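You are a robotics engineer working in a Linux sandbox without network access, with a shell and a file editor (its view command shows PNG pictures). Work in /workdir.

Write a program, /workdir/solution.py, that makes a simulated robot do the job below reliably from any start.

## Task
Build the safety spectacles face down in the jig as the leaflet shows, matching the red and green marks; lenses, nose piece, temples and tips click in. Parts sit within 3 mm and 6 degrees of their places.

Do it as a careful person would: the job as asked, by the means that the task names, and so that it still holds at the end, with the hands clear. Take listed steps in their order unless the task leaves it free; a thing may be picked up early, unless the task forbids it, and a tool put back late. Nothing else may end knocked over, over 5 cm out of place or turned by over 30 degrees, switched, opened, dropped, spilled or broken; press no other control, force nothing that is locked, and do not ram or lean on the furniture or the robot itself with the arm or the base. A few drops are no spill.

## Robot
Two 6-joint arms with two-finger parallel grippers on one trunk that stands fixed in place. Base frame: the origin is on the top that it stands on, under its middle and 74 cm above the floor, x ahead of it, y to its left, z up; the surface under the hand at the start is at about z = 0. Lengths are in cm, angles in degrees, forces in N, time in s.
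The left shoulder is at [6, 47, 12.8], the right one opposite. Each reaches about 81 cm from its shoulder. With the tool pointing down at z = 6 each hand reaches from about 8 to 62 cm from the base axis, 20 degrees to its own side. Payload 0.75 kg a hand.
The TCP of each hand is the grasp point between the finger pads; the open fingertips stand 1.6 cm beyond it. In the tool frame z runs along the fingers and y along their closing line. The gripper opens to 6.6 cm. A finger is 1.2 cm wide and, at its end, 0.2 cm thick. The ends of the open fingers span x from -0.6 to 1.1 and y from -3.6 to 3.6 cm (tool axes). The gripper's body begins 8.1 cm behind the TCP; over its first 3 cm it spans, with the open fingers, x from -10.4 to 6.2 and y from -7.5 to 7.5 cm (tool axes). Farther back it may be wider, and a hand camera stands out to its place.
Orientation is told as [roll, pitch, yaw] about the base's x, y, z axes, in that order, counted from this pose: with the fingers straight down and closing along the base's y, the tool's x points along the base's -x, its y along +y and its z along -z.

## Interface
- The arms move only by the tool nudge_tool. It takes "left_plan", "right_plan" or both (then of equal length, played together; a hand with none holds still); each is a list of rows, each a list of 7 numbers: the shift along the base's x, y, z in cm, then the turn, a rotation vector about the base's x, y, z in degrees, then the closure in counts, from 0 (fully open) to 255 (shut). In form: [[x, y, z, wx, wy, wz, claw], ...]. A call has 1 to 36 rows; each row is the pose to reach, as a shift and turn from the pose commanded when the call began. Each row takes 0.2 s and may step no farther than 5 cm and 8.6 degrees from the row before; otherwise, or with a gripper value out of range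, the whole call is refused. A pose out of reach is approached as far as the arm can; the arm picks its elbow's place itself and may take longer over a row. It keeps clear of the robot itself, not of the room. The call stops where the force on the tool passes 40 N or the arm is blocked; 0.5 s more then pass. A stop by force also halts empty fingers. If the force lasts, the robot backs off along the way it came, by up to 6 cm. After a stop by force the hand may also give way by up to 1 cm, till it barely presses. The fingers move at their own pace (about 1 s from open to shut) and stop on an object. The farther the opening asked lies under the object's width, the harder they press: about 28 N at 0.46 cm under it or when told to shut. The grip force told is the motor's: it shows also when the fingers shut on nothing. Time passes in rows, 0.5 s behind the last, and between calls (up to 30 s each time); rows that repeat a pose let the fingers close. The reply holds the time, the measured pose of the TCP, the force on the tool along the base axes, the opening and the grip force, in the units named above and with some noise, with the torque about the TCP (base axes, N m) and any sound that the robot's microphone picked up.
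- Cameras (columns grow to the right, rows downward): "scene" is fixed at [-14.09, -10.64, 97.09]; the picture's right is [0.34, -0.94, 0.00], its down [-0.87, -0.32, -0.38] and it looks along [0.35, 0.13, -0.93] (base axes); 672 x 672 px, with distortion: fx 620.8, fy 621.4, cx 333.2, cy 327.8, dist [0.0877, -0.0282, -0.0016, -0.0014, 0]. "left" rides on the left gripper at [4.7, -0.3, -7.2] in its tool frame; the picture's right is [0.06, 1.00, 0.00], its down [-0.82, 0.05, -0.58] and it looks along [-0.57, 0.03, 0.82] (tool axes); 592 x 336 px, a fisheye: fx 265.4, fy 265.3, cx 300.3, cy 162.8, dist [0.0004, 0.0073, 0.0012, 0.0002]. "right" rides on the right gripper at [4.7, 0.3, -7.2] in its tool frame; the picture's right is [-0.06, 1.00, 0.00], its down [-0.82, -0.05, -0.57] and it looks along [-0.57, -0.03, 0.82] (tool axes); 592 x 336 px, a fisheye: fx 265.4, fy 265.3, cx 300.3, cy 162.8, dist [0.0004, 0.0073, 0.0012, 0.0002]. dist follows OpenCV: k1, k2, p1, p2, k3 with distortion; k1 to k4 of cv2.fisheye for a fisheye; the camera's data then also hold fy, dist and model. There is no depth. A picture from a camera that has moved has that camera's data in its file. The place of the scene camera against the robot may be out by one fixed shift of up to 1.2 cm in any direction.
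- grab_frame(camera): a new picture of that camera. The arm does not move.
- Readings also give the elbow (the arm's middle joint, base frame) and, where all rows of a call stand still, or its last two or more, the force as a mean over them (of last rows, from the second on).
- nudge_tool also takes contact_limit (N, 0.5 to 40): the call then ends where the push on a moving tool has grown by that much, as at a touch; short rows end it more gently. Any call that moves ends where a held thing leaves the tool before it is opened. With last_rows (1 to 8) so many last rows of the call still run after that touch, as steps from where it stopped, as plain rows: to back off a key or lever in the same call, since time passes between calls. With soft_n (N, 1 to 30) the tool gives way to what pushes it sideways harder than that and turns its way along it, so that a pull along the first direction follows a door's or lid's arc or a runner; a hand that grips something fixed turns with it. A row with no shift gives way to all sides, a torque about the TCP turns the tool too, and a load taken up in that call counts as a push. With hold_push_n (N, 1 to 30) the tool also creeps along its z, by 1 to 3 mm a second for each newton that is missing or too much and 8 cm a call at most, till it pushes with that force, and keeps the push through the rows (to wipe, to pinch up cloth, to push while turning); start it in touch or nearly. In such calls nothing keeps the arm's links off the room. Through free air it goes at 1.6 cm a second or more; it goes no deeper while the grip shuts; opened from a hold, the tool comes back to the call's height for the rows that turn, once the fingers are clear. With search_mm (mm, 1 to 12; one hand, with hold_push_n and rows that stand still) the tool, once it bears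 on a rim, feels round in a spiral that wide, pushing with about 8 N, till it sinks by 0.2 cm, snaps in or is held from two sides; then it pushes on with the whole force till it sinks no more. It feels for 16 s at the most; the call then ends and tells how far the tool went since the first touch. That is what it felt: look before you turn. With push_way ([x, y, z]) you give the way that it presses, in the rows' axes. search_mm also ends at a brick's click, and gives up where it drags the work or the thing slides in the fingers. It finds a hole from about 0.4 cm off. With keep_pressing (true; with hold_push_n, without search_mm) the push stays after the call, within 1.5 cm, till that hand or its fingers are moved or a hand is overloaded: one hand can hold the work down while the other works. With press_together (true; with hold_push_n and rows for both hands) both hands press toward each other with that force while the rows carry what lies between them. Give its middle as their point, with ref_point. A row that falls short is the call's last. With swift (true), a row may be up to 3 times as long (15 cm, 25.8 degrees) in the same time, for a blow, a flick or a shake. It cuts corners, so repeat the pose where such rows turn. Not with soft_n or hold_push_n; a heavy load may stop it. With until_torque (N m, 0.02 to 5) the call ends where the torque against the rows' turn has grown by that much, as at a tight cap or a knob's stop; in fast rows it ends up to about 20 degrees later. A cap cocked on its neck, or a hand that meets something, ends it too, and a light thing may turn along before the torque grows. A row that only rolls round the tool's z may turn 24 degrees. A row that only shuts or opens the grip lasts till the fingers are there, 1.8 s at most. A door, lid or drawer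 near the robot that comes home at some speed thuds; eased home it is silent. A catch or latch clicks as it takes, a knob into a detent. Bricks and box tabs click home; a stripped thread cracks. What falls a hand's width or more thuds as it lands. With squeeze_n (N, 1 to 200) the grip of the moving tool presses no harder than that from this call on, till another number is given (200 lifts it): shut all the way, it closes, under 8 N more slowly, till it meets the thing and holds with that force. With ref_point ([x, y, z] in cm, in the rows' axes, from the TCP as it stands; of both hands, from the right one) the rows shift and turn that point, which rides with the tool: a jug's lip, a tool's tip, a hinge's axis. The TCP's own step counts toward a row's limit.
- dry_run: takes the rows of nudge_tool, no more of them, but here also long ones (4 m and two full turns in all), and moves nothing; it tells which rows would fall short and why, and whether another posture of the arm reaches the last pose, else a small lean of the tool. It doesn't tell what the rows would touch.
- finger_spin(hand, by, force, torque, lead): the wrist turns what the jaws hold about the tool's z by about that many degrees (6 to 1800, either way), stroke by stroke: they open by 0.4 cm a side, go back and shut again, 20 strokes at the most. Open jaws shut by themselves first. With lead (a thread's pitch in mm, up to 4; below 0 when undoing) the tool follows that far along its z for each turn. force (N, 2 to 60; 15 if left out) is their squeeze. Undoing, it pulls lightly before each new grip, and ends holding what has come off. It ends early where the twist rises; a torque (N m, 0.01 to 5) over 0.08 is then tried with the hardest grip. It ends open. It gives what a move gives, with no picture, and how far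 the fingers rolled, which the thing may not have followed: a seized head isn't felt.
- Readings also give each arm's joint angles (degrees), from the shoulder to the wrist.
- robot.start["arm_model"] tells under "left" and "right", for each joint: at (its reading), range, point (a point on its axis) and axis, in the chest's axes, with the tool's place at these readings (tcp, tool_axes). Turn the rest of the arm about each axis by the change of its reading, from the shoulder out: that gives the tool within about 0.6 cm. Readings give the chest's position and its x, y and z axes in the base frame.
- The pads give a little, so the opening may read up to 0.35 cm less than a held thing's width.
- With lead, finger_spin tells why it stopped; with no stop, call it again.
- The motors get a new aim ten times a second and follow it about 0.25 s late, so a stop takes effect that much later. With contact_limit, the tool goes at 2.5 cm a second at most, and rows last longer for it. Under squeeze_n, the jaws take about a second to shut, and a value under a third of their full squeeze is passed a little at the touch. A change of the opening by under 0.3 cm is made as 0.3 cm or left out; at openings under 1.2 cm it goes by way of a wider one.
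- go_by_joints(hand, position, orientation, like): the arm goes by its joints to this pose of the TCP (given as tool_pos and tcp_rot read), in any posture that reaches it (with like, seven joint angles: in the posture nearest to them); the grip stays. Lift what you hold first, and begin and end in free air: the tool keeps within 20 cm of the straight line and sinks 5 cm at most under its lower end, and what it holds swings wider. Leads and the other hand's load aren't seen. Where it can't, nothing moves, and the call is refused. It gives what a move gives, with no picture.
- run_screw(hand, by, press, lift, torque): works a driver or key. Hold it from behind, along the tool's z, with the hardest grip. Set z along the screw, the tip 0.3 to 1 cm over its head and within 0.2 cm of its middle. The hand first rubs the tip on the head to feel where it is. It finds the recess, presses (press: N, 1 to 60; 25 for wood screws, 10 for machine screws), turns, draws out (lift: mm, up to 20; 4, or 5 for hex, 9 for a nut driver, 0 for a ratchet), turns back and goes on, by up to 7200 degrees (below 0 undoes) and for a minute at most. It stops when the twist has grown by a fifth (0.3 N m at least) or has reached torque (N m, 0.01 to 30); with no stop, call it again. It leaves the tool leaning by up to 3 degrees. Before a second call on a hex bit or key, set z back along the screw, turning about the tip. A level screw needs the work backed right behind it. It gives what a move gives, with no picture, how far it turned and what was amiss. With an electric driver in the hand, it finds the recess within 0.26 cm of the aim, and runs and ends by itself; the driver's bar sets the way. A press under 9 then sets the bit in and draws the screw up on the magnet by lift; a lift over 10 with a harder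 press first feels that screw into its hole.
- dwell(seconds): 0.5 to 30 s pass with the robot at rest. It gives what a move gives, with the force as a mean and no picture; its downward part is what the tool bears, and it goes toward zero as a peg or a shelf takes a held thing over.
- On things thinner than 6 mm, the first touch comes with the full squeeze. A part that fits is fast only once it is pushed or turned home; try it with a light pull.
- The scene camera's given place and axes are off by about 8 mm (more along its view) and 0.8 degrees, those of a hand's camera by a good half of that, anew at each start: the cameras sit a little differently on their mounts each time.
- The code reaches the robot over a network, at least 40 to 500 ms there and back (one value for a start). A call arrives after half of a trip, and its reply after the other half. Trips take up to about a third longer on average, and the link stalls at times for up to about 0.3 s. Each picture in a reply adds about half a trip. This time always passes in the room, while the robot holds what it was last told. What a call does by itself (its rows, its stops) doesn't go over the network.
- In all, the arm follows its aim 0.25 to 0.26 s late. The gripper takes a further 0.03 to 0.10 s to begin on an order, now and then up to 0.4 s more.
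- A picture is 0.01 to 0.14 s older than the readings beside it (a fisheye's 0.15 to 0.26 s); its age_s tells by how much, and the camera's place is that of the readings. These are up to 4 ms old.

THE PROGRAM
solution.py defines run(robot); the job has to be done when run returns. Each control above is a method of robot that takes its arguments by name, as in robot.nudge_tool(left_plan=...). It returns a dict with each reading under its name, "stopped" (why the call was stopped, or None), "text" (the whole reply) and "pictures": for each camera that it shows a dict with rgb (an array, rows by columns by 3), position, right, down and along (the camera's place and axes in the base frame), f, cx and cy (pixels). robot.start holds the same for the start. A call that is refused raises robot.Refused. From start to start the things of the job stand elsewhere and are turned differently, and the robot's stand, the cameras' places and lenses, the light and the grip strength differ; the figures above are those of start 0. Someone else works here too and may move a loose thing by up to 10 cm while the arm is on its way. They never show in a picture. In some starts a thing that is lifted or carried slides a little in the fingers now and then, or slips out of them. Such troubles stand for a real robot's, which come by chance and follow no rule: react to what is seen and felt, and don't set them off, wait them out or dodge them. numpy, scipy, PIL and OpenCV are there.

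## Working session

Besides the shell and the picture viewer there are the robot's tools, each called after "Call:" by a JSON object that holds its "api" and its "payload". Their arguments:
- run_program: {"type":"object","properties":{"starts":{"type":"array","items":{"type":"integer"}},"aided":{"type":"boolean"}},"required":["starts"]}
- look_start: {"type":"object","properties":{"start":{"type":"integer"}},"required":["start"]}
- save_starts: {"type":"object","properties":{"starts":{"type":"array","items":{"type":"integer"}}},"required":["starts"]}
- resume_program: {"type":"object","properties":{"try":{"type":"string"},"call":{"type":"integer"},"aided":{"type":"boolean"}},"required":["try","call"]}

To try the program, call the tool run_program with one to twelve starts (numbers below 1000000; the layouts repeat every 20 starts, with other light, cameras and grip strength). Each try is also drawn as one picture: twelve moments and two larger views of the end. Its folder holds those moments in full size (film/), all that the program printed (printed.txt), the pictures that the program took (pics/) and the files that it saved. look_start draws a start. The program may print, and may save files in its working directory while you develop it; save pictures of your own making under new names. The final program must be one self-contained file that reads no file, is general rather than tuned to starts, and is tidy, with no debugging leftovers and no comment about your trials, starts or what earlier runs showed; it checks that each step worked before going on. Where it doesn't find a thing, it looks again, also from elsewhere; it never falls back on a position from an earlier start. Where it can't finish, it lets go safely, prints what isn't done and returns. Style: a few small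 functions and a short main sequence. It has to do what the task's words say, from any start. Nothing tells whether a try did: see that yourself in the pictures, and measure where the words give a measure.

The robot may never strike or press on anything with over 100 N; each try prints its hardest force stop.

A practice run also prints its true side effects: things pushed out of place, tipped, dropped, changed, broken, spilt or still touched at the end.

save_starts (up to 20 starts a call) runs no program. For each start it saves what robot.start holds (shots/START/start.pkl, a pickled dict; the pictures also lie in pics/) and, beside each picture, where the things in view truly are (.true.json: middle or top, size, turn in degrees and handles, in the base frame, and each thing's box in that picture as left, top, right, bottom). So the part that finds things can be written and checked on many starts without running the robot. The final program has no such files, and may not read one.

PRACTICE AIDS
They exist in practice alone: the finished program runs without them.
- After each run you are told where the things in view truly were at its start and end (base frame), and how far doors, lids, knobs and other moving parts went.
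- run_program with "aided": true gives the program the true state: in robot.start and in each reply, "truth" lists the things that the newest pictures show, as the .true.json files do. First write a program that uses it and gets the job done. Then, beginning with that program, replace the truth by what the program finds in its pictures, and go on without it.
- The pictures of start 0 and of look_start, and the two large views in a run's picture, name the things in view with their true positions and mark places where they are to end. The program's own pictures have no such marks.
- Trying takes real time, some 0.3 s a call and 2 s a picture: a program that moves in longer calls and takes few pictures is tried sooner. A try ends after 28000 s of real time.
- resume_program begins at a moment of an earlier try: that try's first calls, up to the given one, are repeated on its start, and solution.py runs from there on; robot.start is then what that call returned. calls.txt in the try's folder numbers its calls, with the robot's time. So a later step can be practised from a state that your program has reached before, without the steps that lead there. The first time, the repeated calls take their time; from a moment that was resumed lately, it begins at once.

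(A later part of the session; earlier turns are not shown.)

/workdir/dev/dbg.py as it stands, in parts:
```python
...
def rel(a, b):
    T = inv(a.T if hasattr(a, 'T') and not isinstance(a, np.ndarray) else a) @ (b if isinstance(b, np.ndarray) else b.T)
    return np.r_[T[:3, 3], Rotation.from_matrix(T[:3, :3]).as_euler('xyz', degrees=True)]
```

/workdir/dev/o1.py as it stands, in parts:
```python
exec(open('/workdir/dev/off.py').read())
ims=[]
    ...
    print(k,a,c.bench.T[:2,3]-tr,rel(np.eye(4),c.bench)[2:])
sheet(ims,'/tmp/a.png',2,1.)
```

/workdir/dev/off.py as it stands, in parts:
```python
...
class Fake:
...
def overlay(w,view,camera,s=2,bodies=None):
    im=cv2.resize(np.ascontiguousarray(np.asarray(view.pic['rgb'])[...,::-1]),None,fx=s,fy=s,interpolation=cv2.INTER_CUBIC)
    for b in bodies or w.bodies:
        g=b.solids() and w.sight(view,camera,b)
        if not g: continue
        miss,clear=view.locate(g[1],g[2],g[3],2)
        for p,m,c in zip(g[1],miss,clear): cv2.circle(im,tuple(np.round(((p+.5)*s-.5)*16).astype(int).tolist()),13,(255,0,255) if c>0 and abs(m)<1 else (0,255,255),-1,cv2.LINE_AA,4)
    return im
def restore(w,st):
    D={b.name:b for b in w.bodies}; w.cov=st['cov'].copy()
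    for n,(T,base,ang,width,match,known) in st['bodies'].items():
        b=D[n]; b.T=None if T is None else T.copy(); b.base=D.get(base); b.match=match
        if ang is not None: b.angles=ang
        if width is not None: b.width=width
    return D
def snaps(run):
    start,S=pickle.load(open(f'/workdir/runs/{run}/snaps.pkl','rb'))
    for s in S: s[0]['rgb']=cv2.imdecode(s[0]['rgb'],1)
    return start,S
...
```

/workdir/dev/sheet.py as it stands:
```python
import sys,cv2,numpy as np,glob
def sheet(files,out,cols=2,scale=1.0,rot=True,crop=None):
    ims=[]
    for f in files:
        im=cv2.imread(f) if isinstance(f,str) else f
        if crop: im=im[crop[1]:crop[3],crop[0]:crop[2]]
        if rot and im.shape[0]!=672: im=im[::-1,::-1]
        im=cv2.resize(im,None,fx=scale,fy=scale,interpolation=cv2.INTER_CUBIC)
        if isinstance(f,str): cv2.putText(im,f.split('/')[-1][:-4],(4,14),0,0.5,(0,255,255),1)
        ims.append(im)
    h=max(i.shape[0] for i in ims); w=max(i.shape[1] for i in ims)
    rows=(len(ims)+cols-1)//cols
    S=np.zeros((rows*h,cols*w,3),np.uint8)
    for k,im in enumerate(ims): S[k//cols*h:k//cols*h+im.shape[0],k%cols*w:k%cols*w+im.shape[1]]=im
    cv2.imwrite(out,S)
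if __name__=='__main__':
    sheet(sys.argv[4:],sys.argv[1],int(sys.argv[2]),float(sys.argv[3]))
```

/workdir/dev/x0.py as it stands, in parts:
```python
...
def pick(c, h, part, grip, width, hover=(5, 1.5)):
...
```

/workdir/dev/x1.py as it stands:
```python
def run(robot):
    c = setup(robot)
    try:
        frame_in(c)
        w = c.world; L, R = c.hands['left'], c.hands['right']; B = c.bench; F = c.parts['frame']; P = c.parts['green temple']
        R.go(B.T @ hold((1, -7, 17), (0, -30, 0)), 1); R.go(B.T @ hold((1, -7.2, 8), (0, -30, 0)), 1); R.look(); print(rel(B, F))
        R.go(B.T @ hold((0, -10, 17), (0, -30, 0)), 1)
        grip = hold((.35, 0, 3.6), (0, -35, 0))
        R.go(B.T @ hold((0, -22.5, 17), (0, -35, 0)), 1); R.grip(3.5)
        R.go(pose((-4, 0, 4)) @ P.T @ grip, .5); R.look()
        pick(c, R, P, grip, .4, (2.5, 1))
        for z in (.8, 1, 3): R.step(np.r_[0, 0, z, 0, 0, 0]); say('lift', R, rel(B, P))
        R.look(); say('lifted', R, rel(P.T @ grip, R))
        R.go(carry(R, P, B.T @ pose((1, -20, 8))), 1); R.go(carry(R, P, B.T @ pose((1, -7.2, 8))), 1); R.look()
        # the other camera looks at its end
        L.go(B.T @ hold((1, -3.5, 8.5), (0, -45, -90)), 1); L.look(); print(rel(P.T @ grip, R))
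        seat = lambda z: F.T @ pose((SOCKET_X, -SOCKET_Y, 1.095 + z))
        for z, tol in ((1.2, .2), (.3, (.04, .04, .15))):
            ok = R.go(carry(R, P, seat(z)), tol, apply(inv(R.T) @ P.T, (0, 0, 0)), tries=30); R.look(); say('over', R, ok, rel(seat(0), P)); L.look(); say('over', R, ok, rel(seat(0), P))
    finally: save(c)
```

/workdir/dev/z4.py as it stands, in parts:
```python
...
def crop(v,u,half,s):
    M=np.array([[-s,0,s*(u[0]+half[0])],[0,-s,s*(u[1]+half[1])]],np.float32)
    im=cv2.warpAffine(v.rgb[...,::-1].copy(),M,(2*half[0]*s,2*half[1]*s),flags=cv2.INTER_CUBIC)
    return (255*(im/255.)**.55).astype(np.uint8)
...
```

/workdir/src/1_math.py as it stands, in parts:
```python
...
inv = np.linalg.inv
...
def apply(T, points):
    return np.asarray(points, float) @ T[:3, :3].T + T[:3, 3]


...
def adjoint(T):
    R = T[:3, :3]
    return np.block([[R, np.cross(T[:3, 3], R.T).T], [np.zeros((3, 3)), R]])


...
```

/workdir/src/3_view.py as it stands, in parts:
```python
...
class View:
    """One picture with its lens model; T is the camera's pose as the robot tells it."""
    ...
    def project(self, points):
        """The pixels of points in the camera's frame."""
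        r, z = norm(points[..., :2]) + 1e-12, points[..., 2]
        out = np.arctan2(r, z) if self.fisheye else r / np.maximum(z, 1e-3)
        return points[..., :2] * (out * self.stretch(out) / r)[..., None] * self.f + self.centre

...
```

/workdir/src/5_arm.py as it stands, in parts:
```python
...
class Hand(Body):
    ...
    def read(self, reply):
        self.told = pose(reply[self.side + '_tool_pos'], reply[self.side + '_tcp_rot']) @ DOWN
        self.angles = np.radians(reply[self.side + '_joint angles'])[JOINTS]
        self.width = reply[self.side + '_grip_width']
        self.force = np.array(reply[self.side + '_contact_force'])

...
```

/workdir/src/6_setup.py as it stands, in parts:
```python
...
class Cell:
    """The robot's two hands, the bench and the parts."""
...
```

Call:
{"api": "run_program", "payload": {"starts": [0], "aided": true}}

```text
start 0: the program ran to its end; ended at 105 s after 96 calls; force stops 0; side effects: sp temple green is still touched; picture: runs/009_start0/film.png
truly, at the start (base frame, cm): frame front middle [22.5, 27.0, 3.0], turned -90.0 degrees; side shield middle [22.1, -15.5, 3.2], turned -90.0 degrees; side shield middle [22.1, -20.5, 3.2], turned -90.0 degrees; red-dot lens middle [32.0, 32.0, 2.8], turned -90.0 degrees; red-band temple middle [31.0, -15.5, 6.2], turned -90.0 degrees; ear tip middle [29.9, -25.5, 4.0], turned -90.0 degrees; green-dot lens middle [32.2, 22.0, 2.8], turned -92.0 degrees; green-band temple middle [31.0, -20.5, 6.2], turned -90.0 degrees; ear tip middle [29.9, -30.5, 4.0], turned -90.0 degrees; nose piece middle [30.6, -38.3, 0.8], turned 94.0 degrees; leaflet middle [51.0, -10.6, 13.3], turned -93.0 degrees; steel test ball middle [44.0, 29.0, 1.2], turned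 -90.0 degrees
truly, at the end (base frame, cm): frame front middle [26.0, 2.1, 3.6], turned -90.0 degrees; side shield middle [22.1, -15.5, 3.2], turned -90.0 degrees; side shield middle [22.1, -20.5, 3.2], turned -90.0 degrees; red-dot lens middle [32.0, 32.0, 2.8], turned -90.0 degrees; red-band temple middle [31.0, -15.5, 6.2], turned -90.0 degrees; ear tip middle [29.9, -25.5, 4.0], turned -90.0 degrees; green-dot lens middle [32.2, 22.0, 2.8], turned -92.0 degrees; green-band temple middle [27.1, -5.2, 9.9], turned -87.0 degrees; ear tip middle [29.9, -30.5, 4.0], turned -90.0 degrees; nose piece middle [30.6, -38.3, 0.8], turned 94.0 degrees; leaflet middle [51.0, -10.6, 13.3], turned -93.0 degrees; steel test ball middle [44.0, 29.0, 1.2], turned -90.0 degrees
.00
seated t 44.8 w 1.23 F [ 2.3 -1.4 15.8]   [-0.05  0.02  0.02 -0.34  0.16 -0.05]
  look 14 left  0.4s lefhan:1.00 ben:0.98 fra:0.14 redtem:0.96 redshi:0.90 redtip:1.00 gretem:0.98 greshi:0.93 gretip:0.97
left t 50.7 w 6.61 F [ 3.4 -5.7  0.1]   [ 0.49  0.01  0.   -0.3  -0.62  0.22]
  look 15 right 0.5s righan:1.00 ben:0.84 fra:0.70 redtem:1.00 redshi:0.75 redtip:1.00 grelen:0.90 gretem:0.99 greshi:0.76 gretip:0.96
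[0.29 0.03 2.88 0.14 0.08 0.27]
  look 16 right 0.3s ben:0.85 fra:0.21 redtem:1.00 redtip:1.00 gretem:0.98 gretip:0.97
  look 17 right 0.2s ben:0.87 redtem:0.99 redtip:0.94 gretem:0.99 gretip:0.99
  look 18 right 0.2s ben:0.84 redtem:1.00 redtip:0.99 gretem:0.96 gretip:0.96
at grip t 77.0 w 1.9 F [ 0.  -0.8  0.1]   True [-0.06  0.03  0.02 -0.4   0.01 -0.07]
  look 19 right 0.2s ben:0.91 redtem:1.00 redtip:0.97 gretem:1.00 gretip:0.97
  look 20 right 0.3s ben:0.90 redtem:1.00 redtip:0.94 gretem:0.96 gretip:0.99
shut t 79.9 w 0.28 F [-0.1 -1.5  0.9]   [ 0.    0.    0.01 -1.45 -0.69 -2.04] [  4.99 -22.56   0.6    0.12   0.86  -3.86]
lift t 81.4 w 0.28 F [-0.3  0.4 -3.9]   [  4.97 -22.59   1.39   0.     1.2   -3.85]
lift t 82.4 w 0.28 F [ 1.3 -0.2 -4.2]   [  4.91 -22.6    2.31  -0.03   1.42  -3.87]
lift t 83.5 w 0.28 F [-0.1 -0.6 -4. ]   [  4.96 -22.47   5.29  -0.05   1.47  -4.03]
  look 21 right 0.2s ben:0.96 redtem:1.00 redtip:1.00 gretem:0.76 gretip:1.00
lifted t 83.5 w 0.28 F [-0.1 -0.6 -4. ]   [-0.01  0.01  0.01 -1.08 -0.29 -1.62]
  look 22 right 0.2s ben:0.97 fra:0.24 redtem:1.00 redtip:0.98 grelen:1.00 gretem:0.92 gretip:1.00
  look 23 left  0.3s lefhan:0.83 ben:0.68 fra:0.42 redtem:0.96 redshi:0.91 redtip:0.70 gretem:0.75 greshi:0.90 gretip:0.97
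[-0.01  0.01  0.01 -0.92 -0.38 -1.51]
  look 24 right 0.3s ben:0.89 fra:0.84 redtem:1.00 redshi:0.87 redtip:1.00 gretem:0.93 gretip:1.00
over t 94.2 w 0.28 F [0.8 6.6 1.8]   True [ 0.1   0.1   1.17 -0.15 -0.14 -0.96]
  look 25 left  0.4s lefhan:0.88 ben:0.95 fra:0.31 redtem:0.93 redshi:0.91 redtip:1.00 gretem:0.91 greshi:0.80 gretip:1.00
over t 94.2 w 0.28 F [0.8 6.6 1.8]   True [ 0.03  0.1   1.18 -0.07 -0.04 -0.52]
  look 26 right 0.4s ben:0.89 fra:0.94 redtem:1.00 redshi:0.86 redtip:1.00 gretem:0.96 gretip:1.00
over t 104.5 w 0.28 F [-4.   7.7 13.1]   True [-0.01 -0.04  0.32 -0.21 -0.06  0.07]
  look 27 left  0.4s lefhan:0.75 ben:0.69 fra:0.31 redtem:0.95 redshi:0.88 redtip:1.00 gretem:0.88 greshi:0.92 gretip:1.00
over t 104.5 w 0.28 F [-4.   7.7 13.1]   True [ 0.04 -0.04  0.29 -0.1   0.08  0.25]
```

```bash
cd /workdir; head -42 runs/009_start0/printed.txt | cut -c1-700; cat > dev/ov.py <<'EOF'
exec(open('/workdir/dev/off.py').read())
def load_cell(run):
    start,S=snaps(run); c=Cell(Fake(start)); return c,S
if __name__=='__main__':
    run=sys.argv[1]; cols=int(sys.argv[2]); s=float(sys.argv[3]); crop=[int(x*s) for x in eval(sys.argv[4])] if sys.argv[4]!='-' else None
    c,S=load_cell(run); ims=[]
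    for a in sys.argv[5:]:
        k=int(a.strip('br')); pic,cam,names,before,after=S[k]; D=restore(c.world,before if 'b' in a else after); v=View(pic)
        im=overlay(c.world,v,D[cam],s,[c.overhead] if 'r' in a else None)
        if crop: im=im[crop[1]:crop[3],crop[0]:crop[2]]
        if v.fisheye: im=im[::-1,::-1].copy()
        cv2.putText(im,a+' '+cam[0],(4,16),0,.55,(0,255,255),2); ims.append(im)
    sheet(ims,'/tmp/a.png',cols,1.,rot=False)
EOF
python dev/ov.py 009_start0 2 1.4 - 7 13 14 15 26 27
```

```text
  look 0 scene 0.4s ben:0.97
  look 1 left  0.4s lefhan:0.99 ben:1.00
  look 2 right 0.4s righan:0.95 ben:0.97
  look 3 right 0.3s righan:0.93 ben:0.97 redtem:0.98 redtip:1.00 grelen:0.93 gretem:0.90 gretip:0.65
  look 4 left  0.6s lefhan:1.00 ben:0.98 fra:0.99 redlen:1.00 grelen:1.00
  look 5 left  0.4s lefhan:0.97 ben:0.91 fra:0.99 redlen:1.00 redtem:1.00 redshi:1.00 redtip:0.67 grelen:1.00 gretem:0.99 greshi:0.97 gretip:1.00
  look 6 left  0.4s ben:0.88 fra:0.93 redlen:0.89 redtem:1.00 redshi:1.00 redtip:0.74 gretem:1.00 greshi:0.87 gretip:1.00
at grip t 21.4 w 2.8 F [-2.4  2.   0.1]   True [ 0.02  0.06 -0.   -0.14 -0.08  0.13]
  look 7 left  0.4s ben:0.87 fra:0.92 redlen:0.95 redtem:1.00 redshi:0.82 redtip:0.90 gretem:1.00 greshi:0.86
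  look 8 left  0.4s ben:0.84 fra:0.93 redlen:0.96 redtem:1.00 redshi:0.77 redtip:1.00 gretem:1.00 greshi:0.86
shut t 24.6 w 1.23 F [-2.5  1.1  1.6]   [ 0.08 -0.01 -0.01 -0.69  0.2   0.45] [-3.65 25.02  2.43  0.15  0.74  0.22]
  look 9 left  0.5s ben:0.92 fra:0.94 redlen:0.96 redtem:1.00 redshi:0.98 redtip:0.24 grelen:1.00 gretem:0.98 greshi:0.99 gretip:1.00
lifted t 26.4 w 1.23 F [ 1.  -1.2 -5. ]   [ 0.09 -0.01 -0.01 -0.67  0.21  0.47]
  look 10 left  0.4s ben:1.00 fra:0.93 redtem:0.96 redtip:0.98 gretem:0.99 gretip:0.83
over t 29.6 w 1.23 F [-2.8  6.3 -1.1]   True [ 0.13 -0.29  4.51 -1.43 -2.05  0.51]
  look 11 left  0.4s ben:0.97 fra:0.25 redtem:0.98 redtip:1.00 gretem:0.97 greshi:0.86 gretip:1.00
over t 34.5 w 1.23 F [  3.7 -10.2  -2.8]   True [-0.14  0.1   1.09  0.21  0.06 -0.34]
  look 12 left  0.4s ben:1.00 fra:0.37 redtem:0.96 redtip:0.91 gretem:0.99 gretip:1.00
over t 39.1 w 1.23 F [-0.6  1.2 -1.9]   True [-0.12  0.07  0.84  0.05 -0.44 -0.12]
down t 40.8 w 1.23 F [-2.8  4.   1.1]   [0.08 0.   0.57 0.11 0.02 0.1 ]
down t 41.8 w 1.23 F [ 2.1 -0.8  4.8]   [ 0.09 -0.07  0.38  0.11 -0.06  0.01]
down t 42.8 w 1.23 F [ 1.2 -1.3  3.9]   [ 0.11 -0.05  0.1  -0.09 -0.16  0.1 ]
down t 43.8 w 1.23 F [ 2.5 -1.6 10.4]   [ 0.12 -0.03  0.02 -0.29  0.15  0.02]
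down t 44.8 w 1.23 F [ 2.3 -1.4 15.8]   [ 0.12 -0.04  0.02 -0.39  0.05  0.03]
time_s: 44.8
left_tool_pos: [26.83, 2.25, 4.97]
left_tcp_rot: [-1.3, -14.1, -86.9]
left_contact_force: [2.3, -1.4, 15.8]
left_wrist_torque: [0.41, 0.14, -0.03]
left_grip_width: 1.23
left_finger_force: 27.7
left_joint angles: [62.2, 25.1, 0.0, 90.9, 9.0, 52.1, -29.7]
left_elbow: [14.41, 30.99, 37.51]
right_tool_pos: [23.59, -25.02, 21.6]
right_tcp_rot: [0.1, -19.8, 3.0]
right_contact_force: [1.0, 1.5, 0.6]
right_wrist_torque: [0.01, 0.0, 0.03]
right_grip_width: 6.61
right_finger_force: 0.1
right_joint angles: [63.3, -22.1, 0.0, 116.7, -17.6, 75.8, 63.2]
right_elbow: [3.4, -52.1, 42.8]
left joints allow a turn about the tool's z of: [140.0, -200.0]
```

View /tmp/a.png

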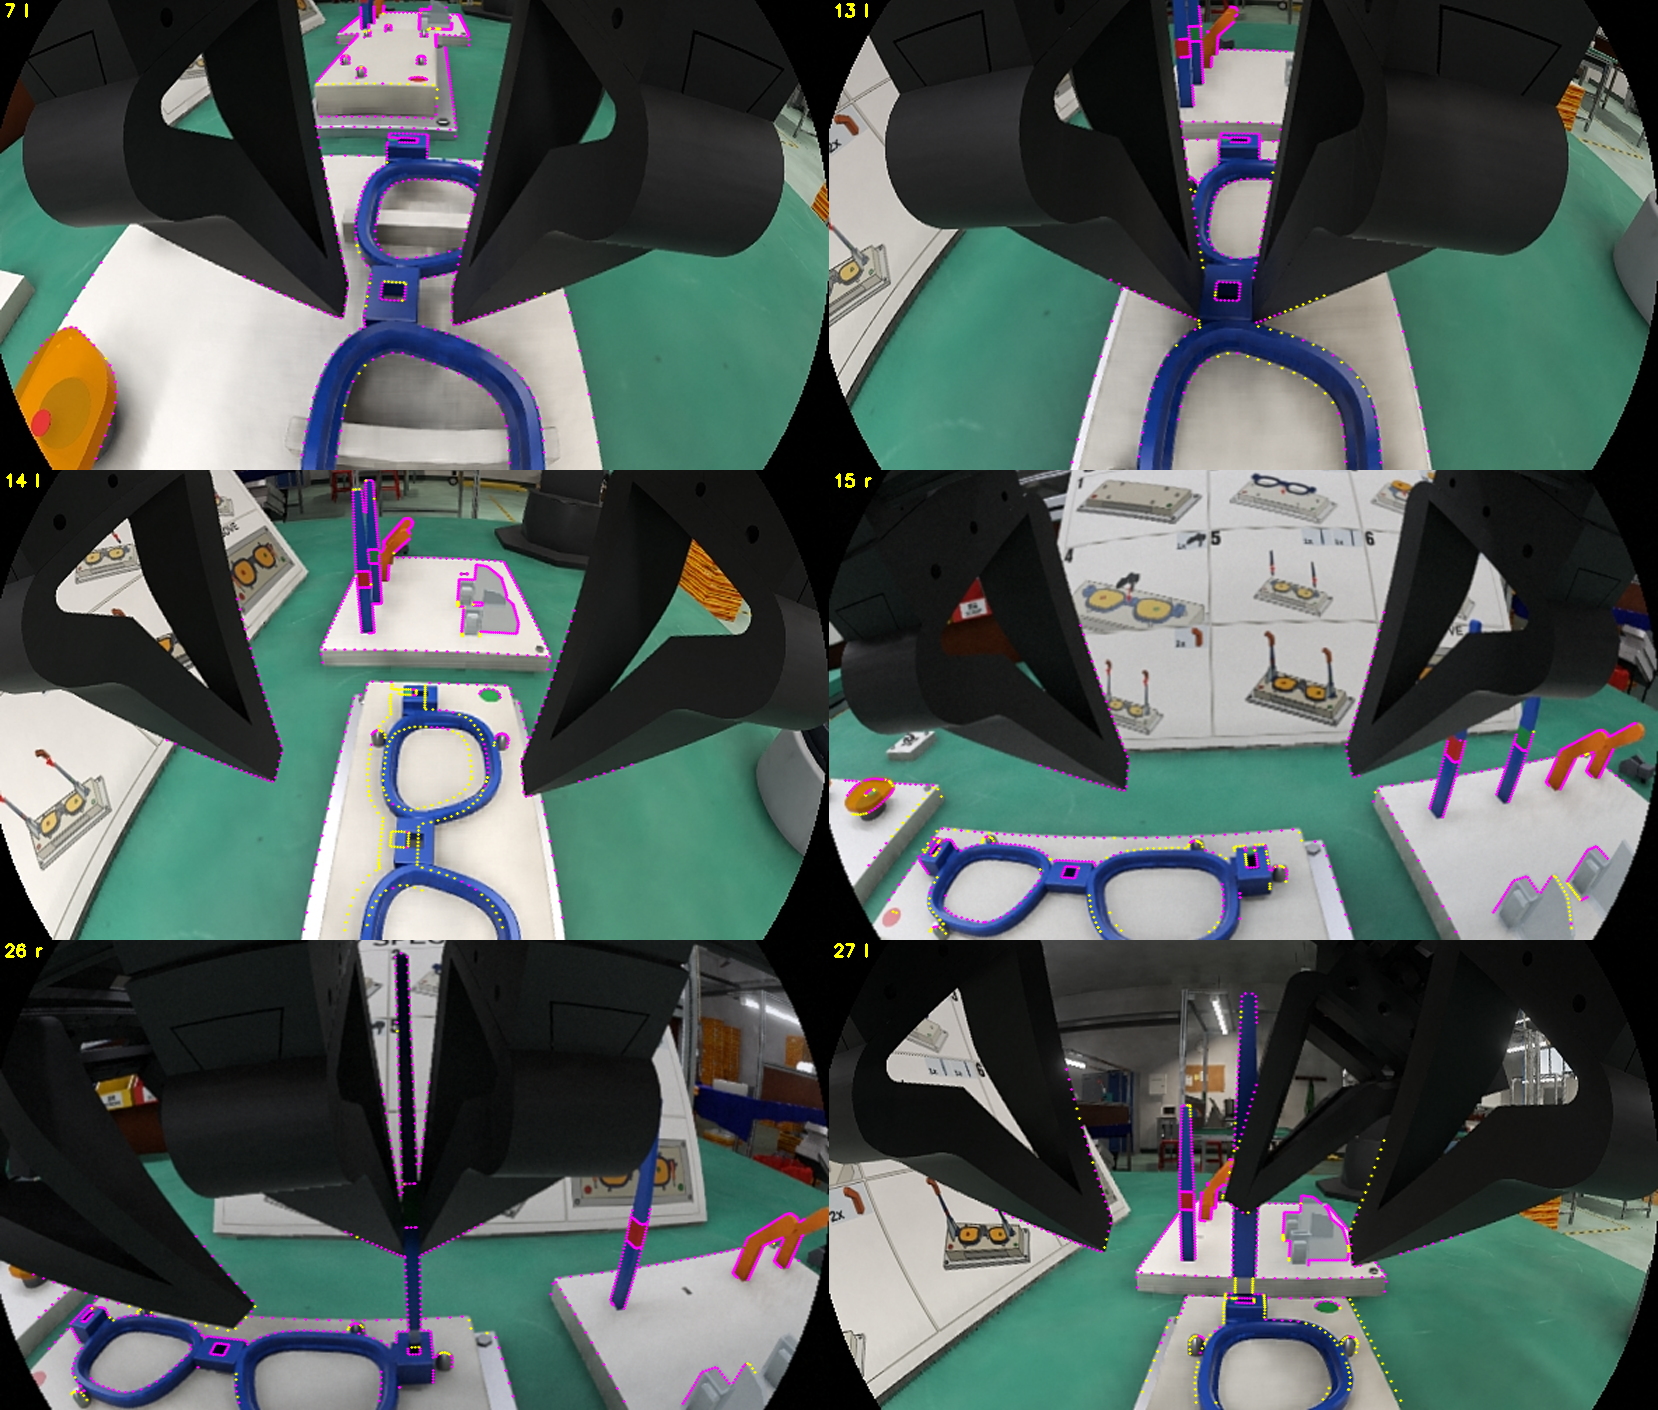

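```bash
cd /workdir; sed -n 43,44p runs/009_start0/printed.txt | cut -c1-1500;  python dev/ov.py 009_start0 3 2.2 "(170,0,430,230)" 9r 10r 11r 11b 11 12
```

```text
chest position: [-0.02, 0.02, 12.8]
chest axes: [[1.0, 0.0, 0.0001], [0.0, 1.0, 0.0], [-0.0001, 0.0, 1.0]]
```

View /tmp/a.png

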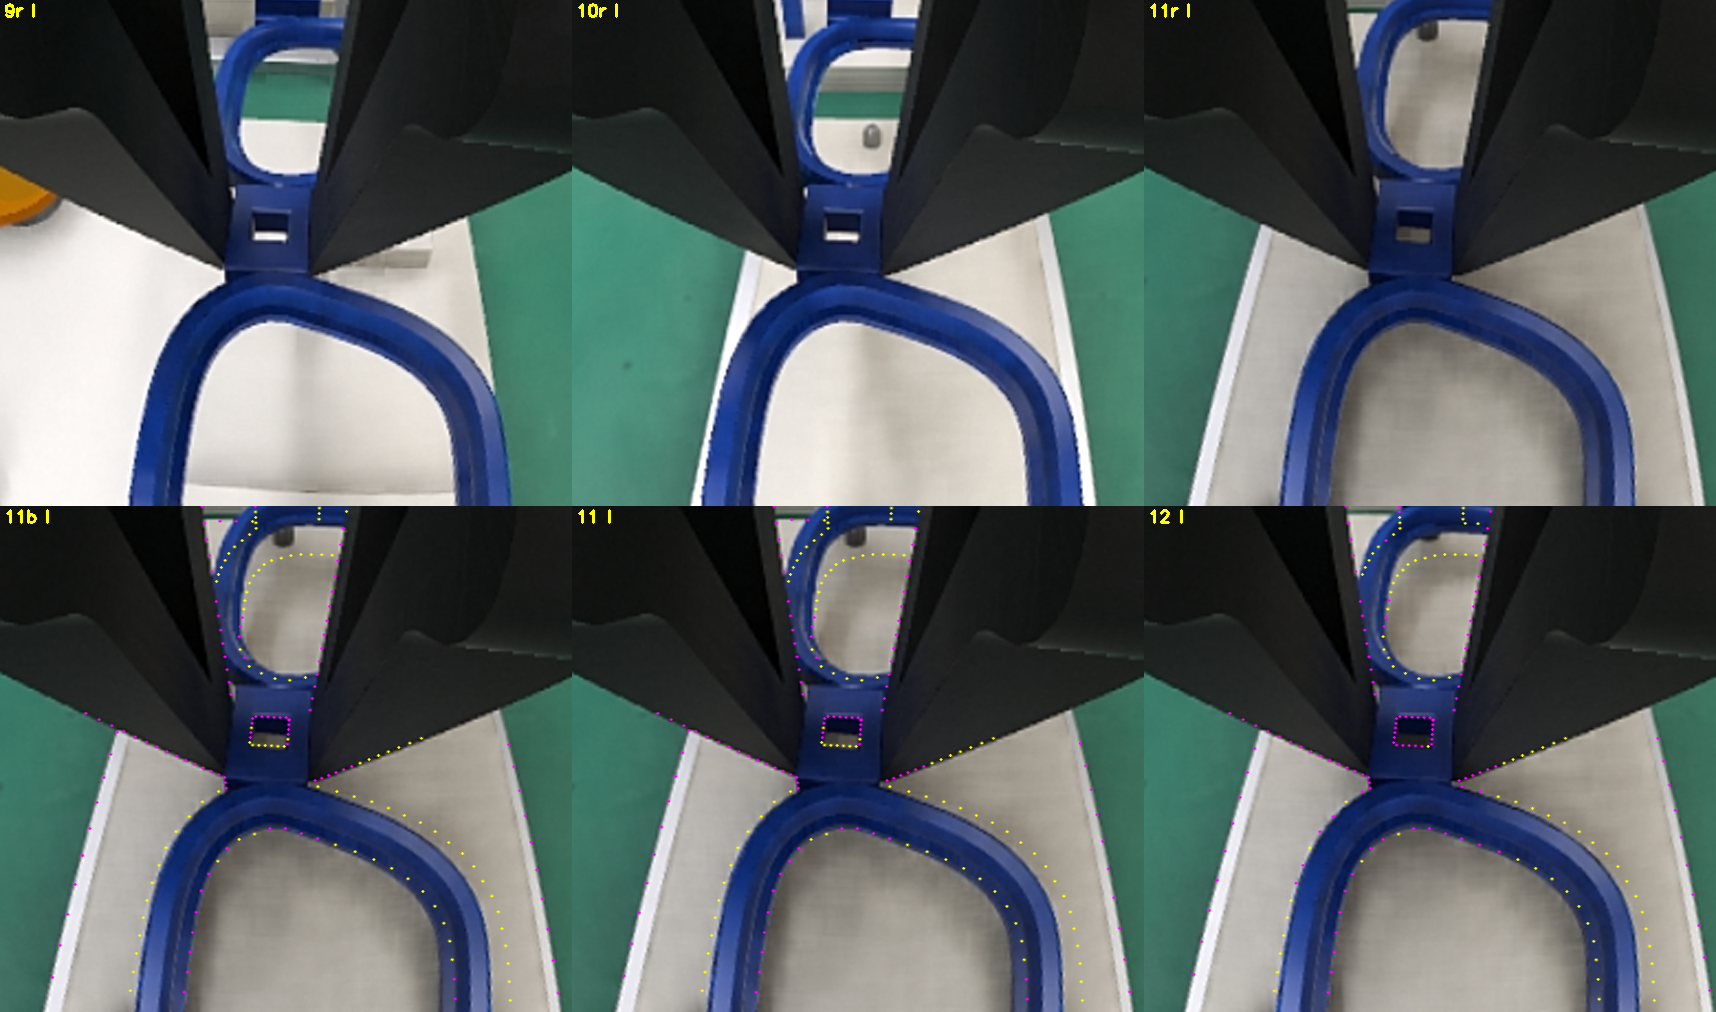

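```bash
cd /workdir; cat > dev/o2.py <<'EOF'
exec(open('/workdir/dev/ov.py').read().split("if __name__")[0])
c,S=load_cell('009_start0'); w=c.world
for k in (8,12,13,14,15):
    for st in S[k][3:]:
        D=restore(w,st); b=D['frame']; A=adjoint(inv(b.T)); pick=np.eye(len(w.cov))[b.slot]-np.eye(len(w.cov))[c.bench.slot]
        print(k,rel(c.bench,b),np.sqrt(np.diag(A@pick@w.cov@pick.T@A.T))*[10,10,10,57,57,57],rel(D['left hand'],D['left camera']),rel(np.eye(4),c.bench),np.degrees(D['left joints'].angles))
EOF
python dev/o2.py; sed -n 45,46p runs/009_start0/printed.txt | cut -c1-900
```

```text
8 [-3.69 25.07  2.4   0.26  0.11  0.02] [0.84 0.5  0.48 1.   1.51 1.5 ] [  4.5   -0.51  -7.04 -35.39   0.05  86.49] [25.74  2.07 -0.03  0.02 -0.    0.2 ] [ 1.25  0.17 -0.56 -3.05  0.91 -0.08]
8 [-3.65 25.02  2.43  0.15  0.74  0.22] [0.19 0.28 0.24 0.16 0.68 0.13] [  4.5   -0.51  -7.04 -35.38   0.05  86.5 ] [25.74  2.07 -0.03  0.02 -0.    0.21] [ 1.25  0.18 -0.57 -3.04  0.92 -0.07]
12 [-0.14  0.1   3.82  0.07 -0.45 -0.13] [0.59 0.9  0.59 0.2  0.49 0.19] [  4.5   -0.51  -7.04 -35.35   0.04  86.5 ] [25.76  2.2  -0.06  0.01 -0.    0.06] [ 1.04  0.12 -0.35 -3.03  0.77 -0.43]
12 [-0.12  0.07  3.85  0.05 -0.44 -0.12] [0.25 0.77 0.25 0.12 0.45 0.11] [  4.5   -0.51  -7.04 -35.35   0.04  86.5 ] [25.76  2.2  -0.06  0.01 -0.    0.06] [ 1.04  0.12 -0.35 -3.03  0.77 -0.43]
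13 [-0.05  0.01  3.04 -0.42  0.08  0.  ] [0.61 0.95 0.6  0.21 0.48 0.2 ] [  4.5   -0.51  -7.04 -35.35   0.04  86.5 ] [25.76  2.2  -0.06  0.01 -0.    0.06] [ 1.04  0.12 -0.35 -3.03  0.77 -0.43]
13 [-0.05  0.02  3.03 -0.34  0.16 -0.05] [0.22 0.59 0.22 0.11 0.41 0.1 ] [  4.5   -0.51  -7.04 -35.35   0.04  86.5 ] [25.76  2.2  -0.06  0.01 -0.    0.06] [ 1.04  0.12 -0.35 -3.03  0.77 -0.44]
14 [ 0.72 -0.03  3.03 -0.81 -0.56  0.42] [0.64 0.84 0.64 0.52 0.65 0.52] [  4.5   -0.51  -7.04 -35.35   0.04  86.5 ] [25.76  2.2  -0.06  0.01 -0.    0.06] [ 1.04  0.12 -0.35 -3.03  0.77 -0.44]
14 [ 0.49  0.01  3.01 -0.3  -0.62  0.22] [0.31 0.45 0.53 0.36 0.61 0.35] [  4.5   -0.51  -7.04 -35.38   0.05  86.5 ] [25.76  2.21 -0.07  0.01 -0.01  0.06] [ 1.06  0.12 -0.31 -3.03  0.74 -0.42]
15 [ 0.49  0.01  3.01 -0.3  -0.62  0.22] [0.31 0.45 0.53 0.36 0.61 0.35] [  4.5   -0.51  -7.04 -35.38   0.05  86.5 ] [25.76  2.21 -0.07  0.01 -0.01  0.06] [ 1.06  0.12 -0.31 -3.03  0.74 -0.42]
15 [0.29 0.03 2.88 0.14 0.08 0.27] [0.21 0.2  0.21 0.2  0.44 0.19] [  4.5   -0.51  -7.04 -35.38   0.05  86.5 ] [25.76  2.2  -0.06  0.02 -0.01  0.07] [ 1.06  0.14 -0.36 -3.04  0.77 -0.4 ]
{'stopped': None, 'time_s': 44.8, 'left_tool_pos': [26.83, 2.25, 4.97], 'left_tcp_rot': [-1.3, -14.1, -86.9], 'left_contact_force': [2.3, -1.4, 15.8], 'left_wrist_torque': [0.41, 0.14, -0.03], 'left_grip_width': 1.23, 'left_finger_force': 27.7, 'left_joint angles': [62.2, 25.1, 0.0, 90.9, 9.0, 52.1, -29.7], 'left_elbow': [14.41, 30.99, 37.51], 'right_tool_pos': [23.59, -25.02, 21.6], 'right_tcp_rot': [0.1, -19.8, 3.0], 'right_contact_force': [1.0, 1.5, 0.6], 'right_wrist_torque': [0.01, 0.0, 0.03], 'right_grip_width': 6.61, 'right_finger_force': 0.1, 'right_joint angles': [63.3, -22.1, 0.0, 116.7, -17.6, 75.8, 63.2], 'right_elbow': [3.4, -52.1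, 42.8], "left joints allow a turn about the tool's z of": [140.0, -200.0], 'chest position': [-0.02, 0.02, 12.8], 'chest axes': [[1.0, 0.0, 0.0001], [0.0, 1.0, 0.0], [-0.0001, 0.0, 1.0]]}
  look 13 left  0.4s ben:1.00 fra:0.79 redtem:1.00 redtip:1.00 gretem:0.98 gretip:1.00
```

```bash
cd /workdir; cat > dev/o2.py <<'EOF'
exec(open('/workdir/dev/ov.py').read().split("if __name__")[0])
c,S=load_cell('009_start0'); w=c.world
def plane(k,name,a,b,ra,rb,s,grid=.5,O=(0,0,0),gamma=.7):
    pic,cam,_,_,st=S[k]; D=restore(w,st); v=View(pic)
    I,J=np.meshgrid(np.arange(ra[0],ra[1],1/s),np.arange(rb[1],rb[0],-1/s))
    uv=v.project(apply(inv(D[cam].T)@D[name].T,np.array(O)+I[...,None]*np.array(a)+J[...,None]*np.array(b))).astype(np.float32)
    im=cv2.remap(pic['rgb'][...,::-1].copy(),uv,None,cv2.INTER_CUBIC); im=(255*(im/255.)**gamma).astype(np.uint8)
    for i in np.arange(np.ceil(ra[0]/grid)*grid,ra[1],grid):
        cv2.putText(im,'%g'%i,(int((i-ra[0])*s),12),0,.4,(0,0,255))
        for j in np.arange(np.ceil(rb[0]/grid)*grid,rb[1],grid): cv2.circle(im,(int(round((i-ra[0])*s)),int(round((rb[1]-j)*s))),1,(0,0,255),-1)
    for j in np.arange(np.ceil(rb[0]/grid)*grid,rb[1],grid): cv2.putText(im,'%g'%j,(0,int((rb[1]-j)*s)),0,.4,(0,0,255))
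    return im
X,Y,Z=np.eye(3)
if __name__=='__main__':
  ims=[plane(k,'green temple',X,Z,(-1.2,1.2),(-1,2.5),120) for k in (23,25)]+[plane(k,'green temple',-Y,Z,(-1.2,1.2),(-1,2.5),120,O=(-.33,0,0)) for k in (21,24)]+[plane(25,'green temple',X,Z,(-1.2,1.2),(8.5,12),120)]
  sheet(ims,'/tmp/a.png',5,1.,rot=False)
EOF
python dev/o2.py
```

```text
(no output)
```

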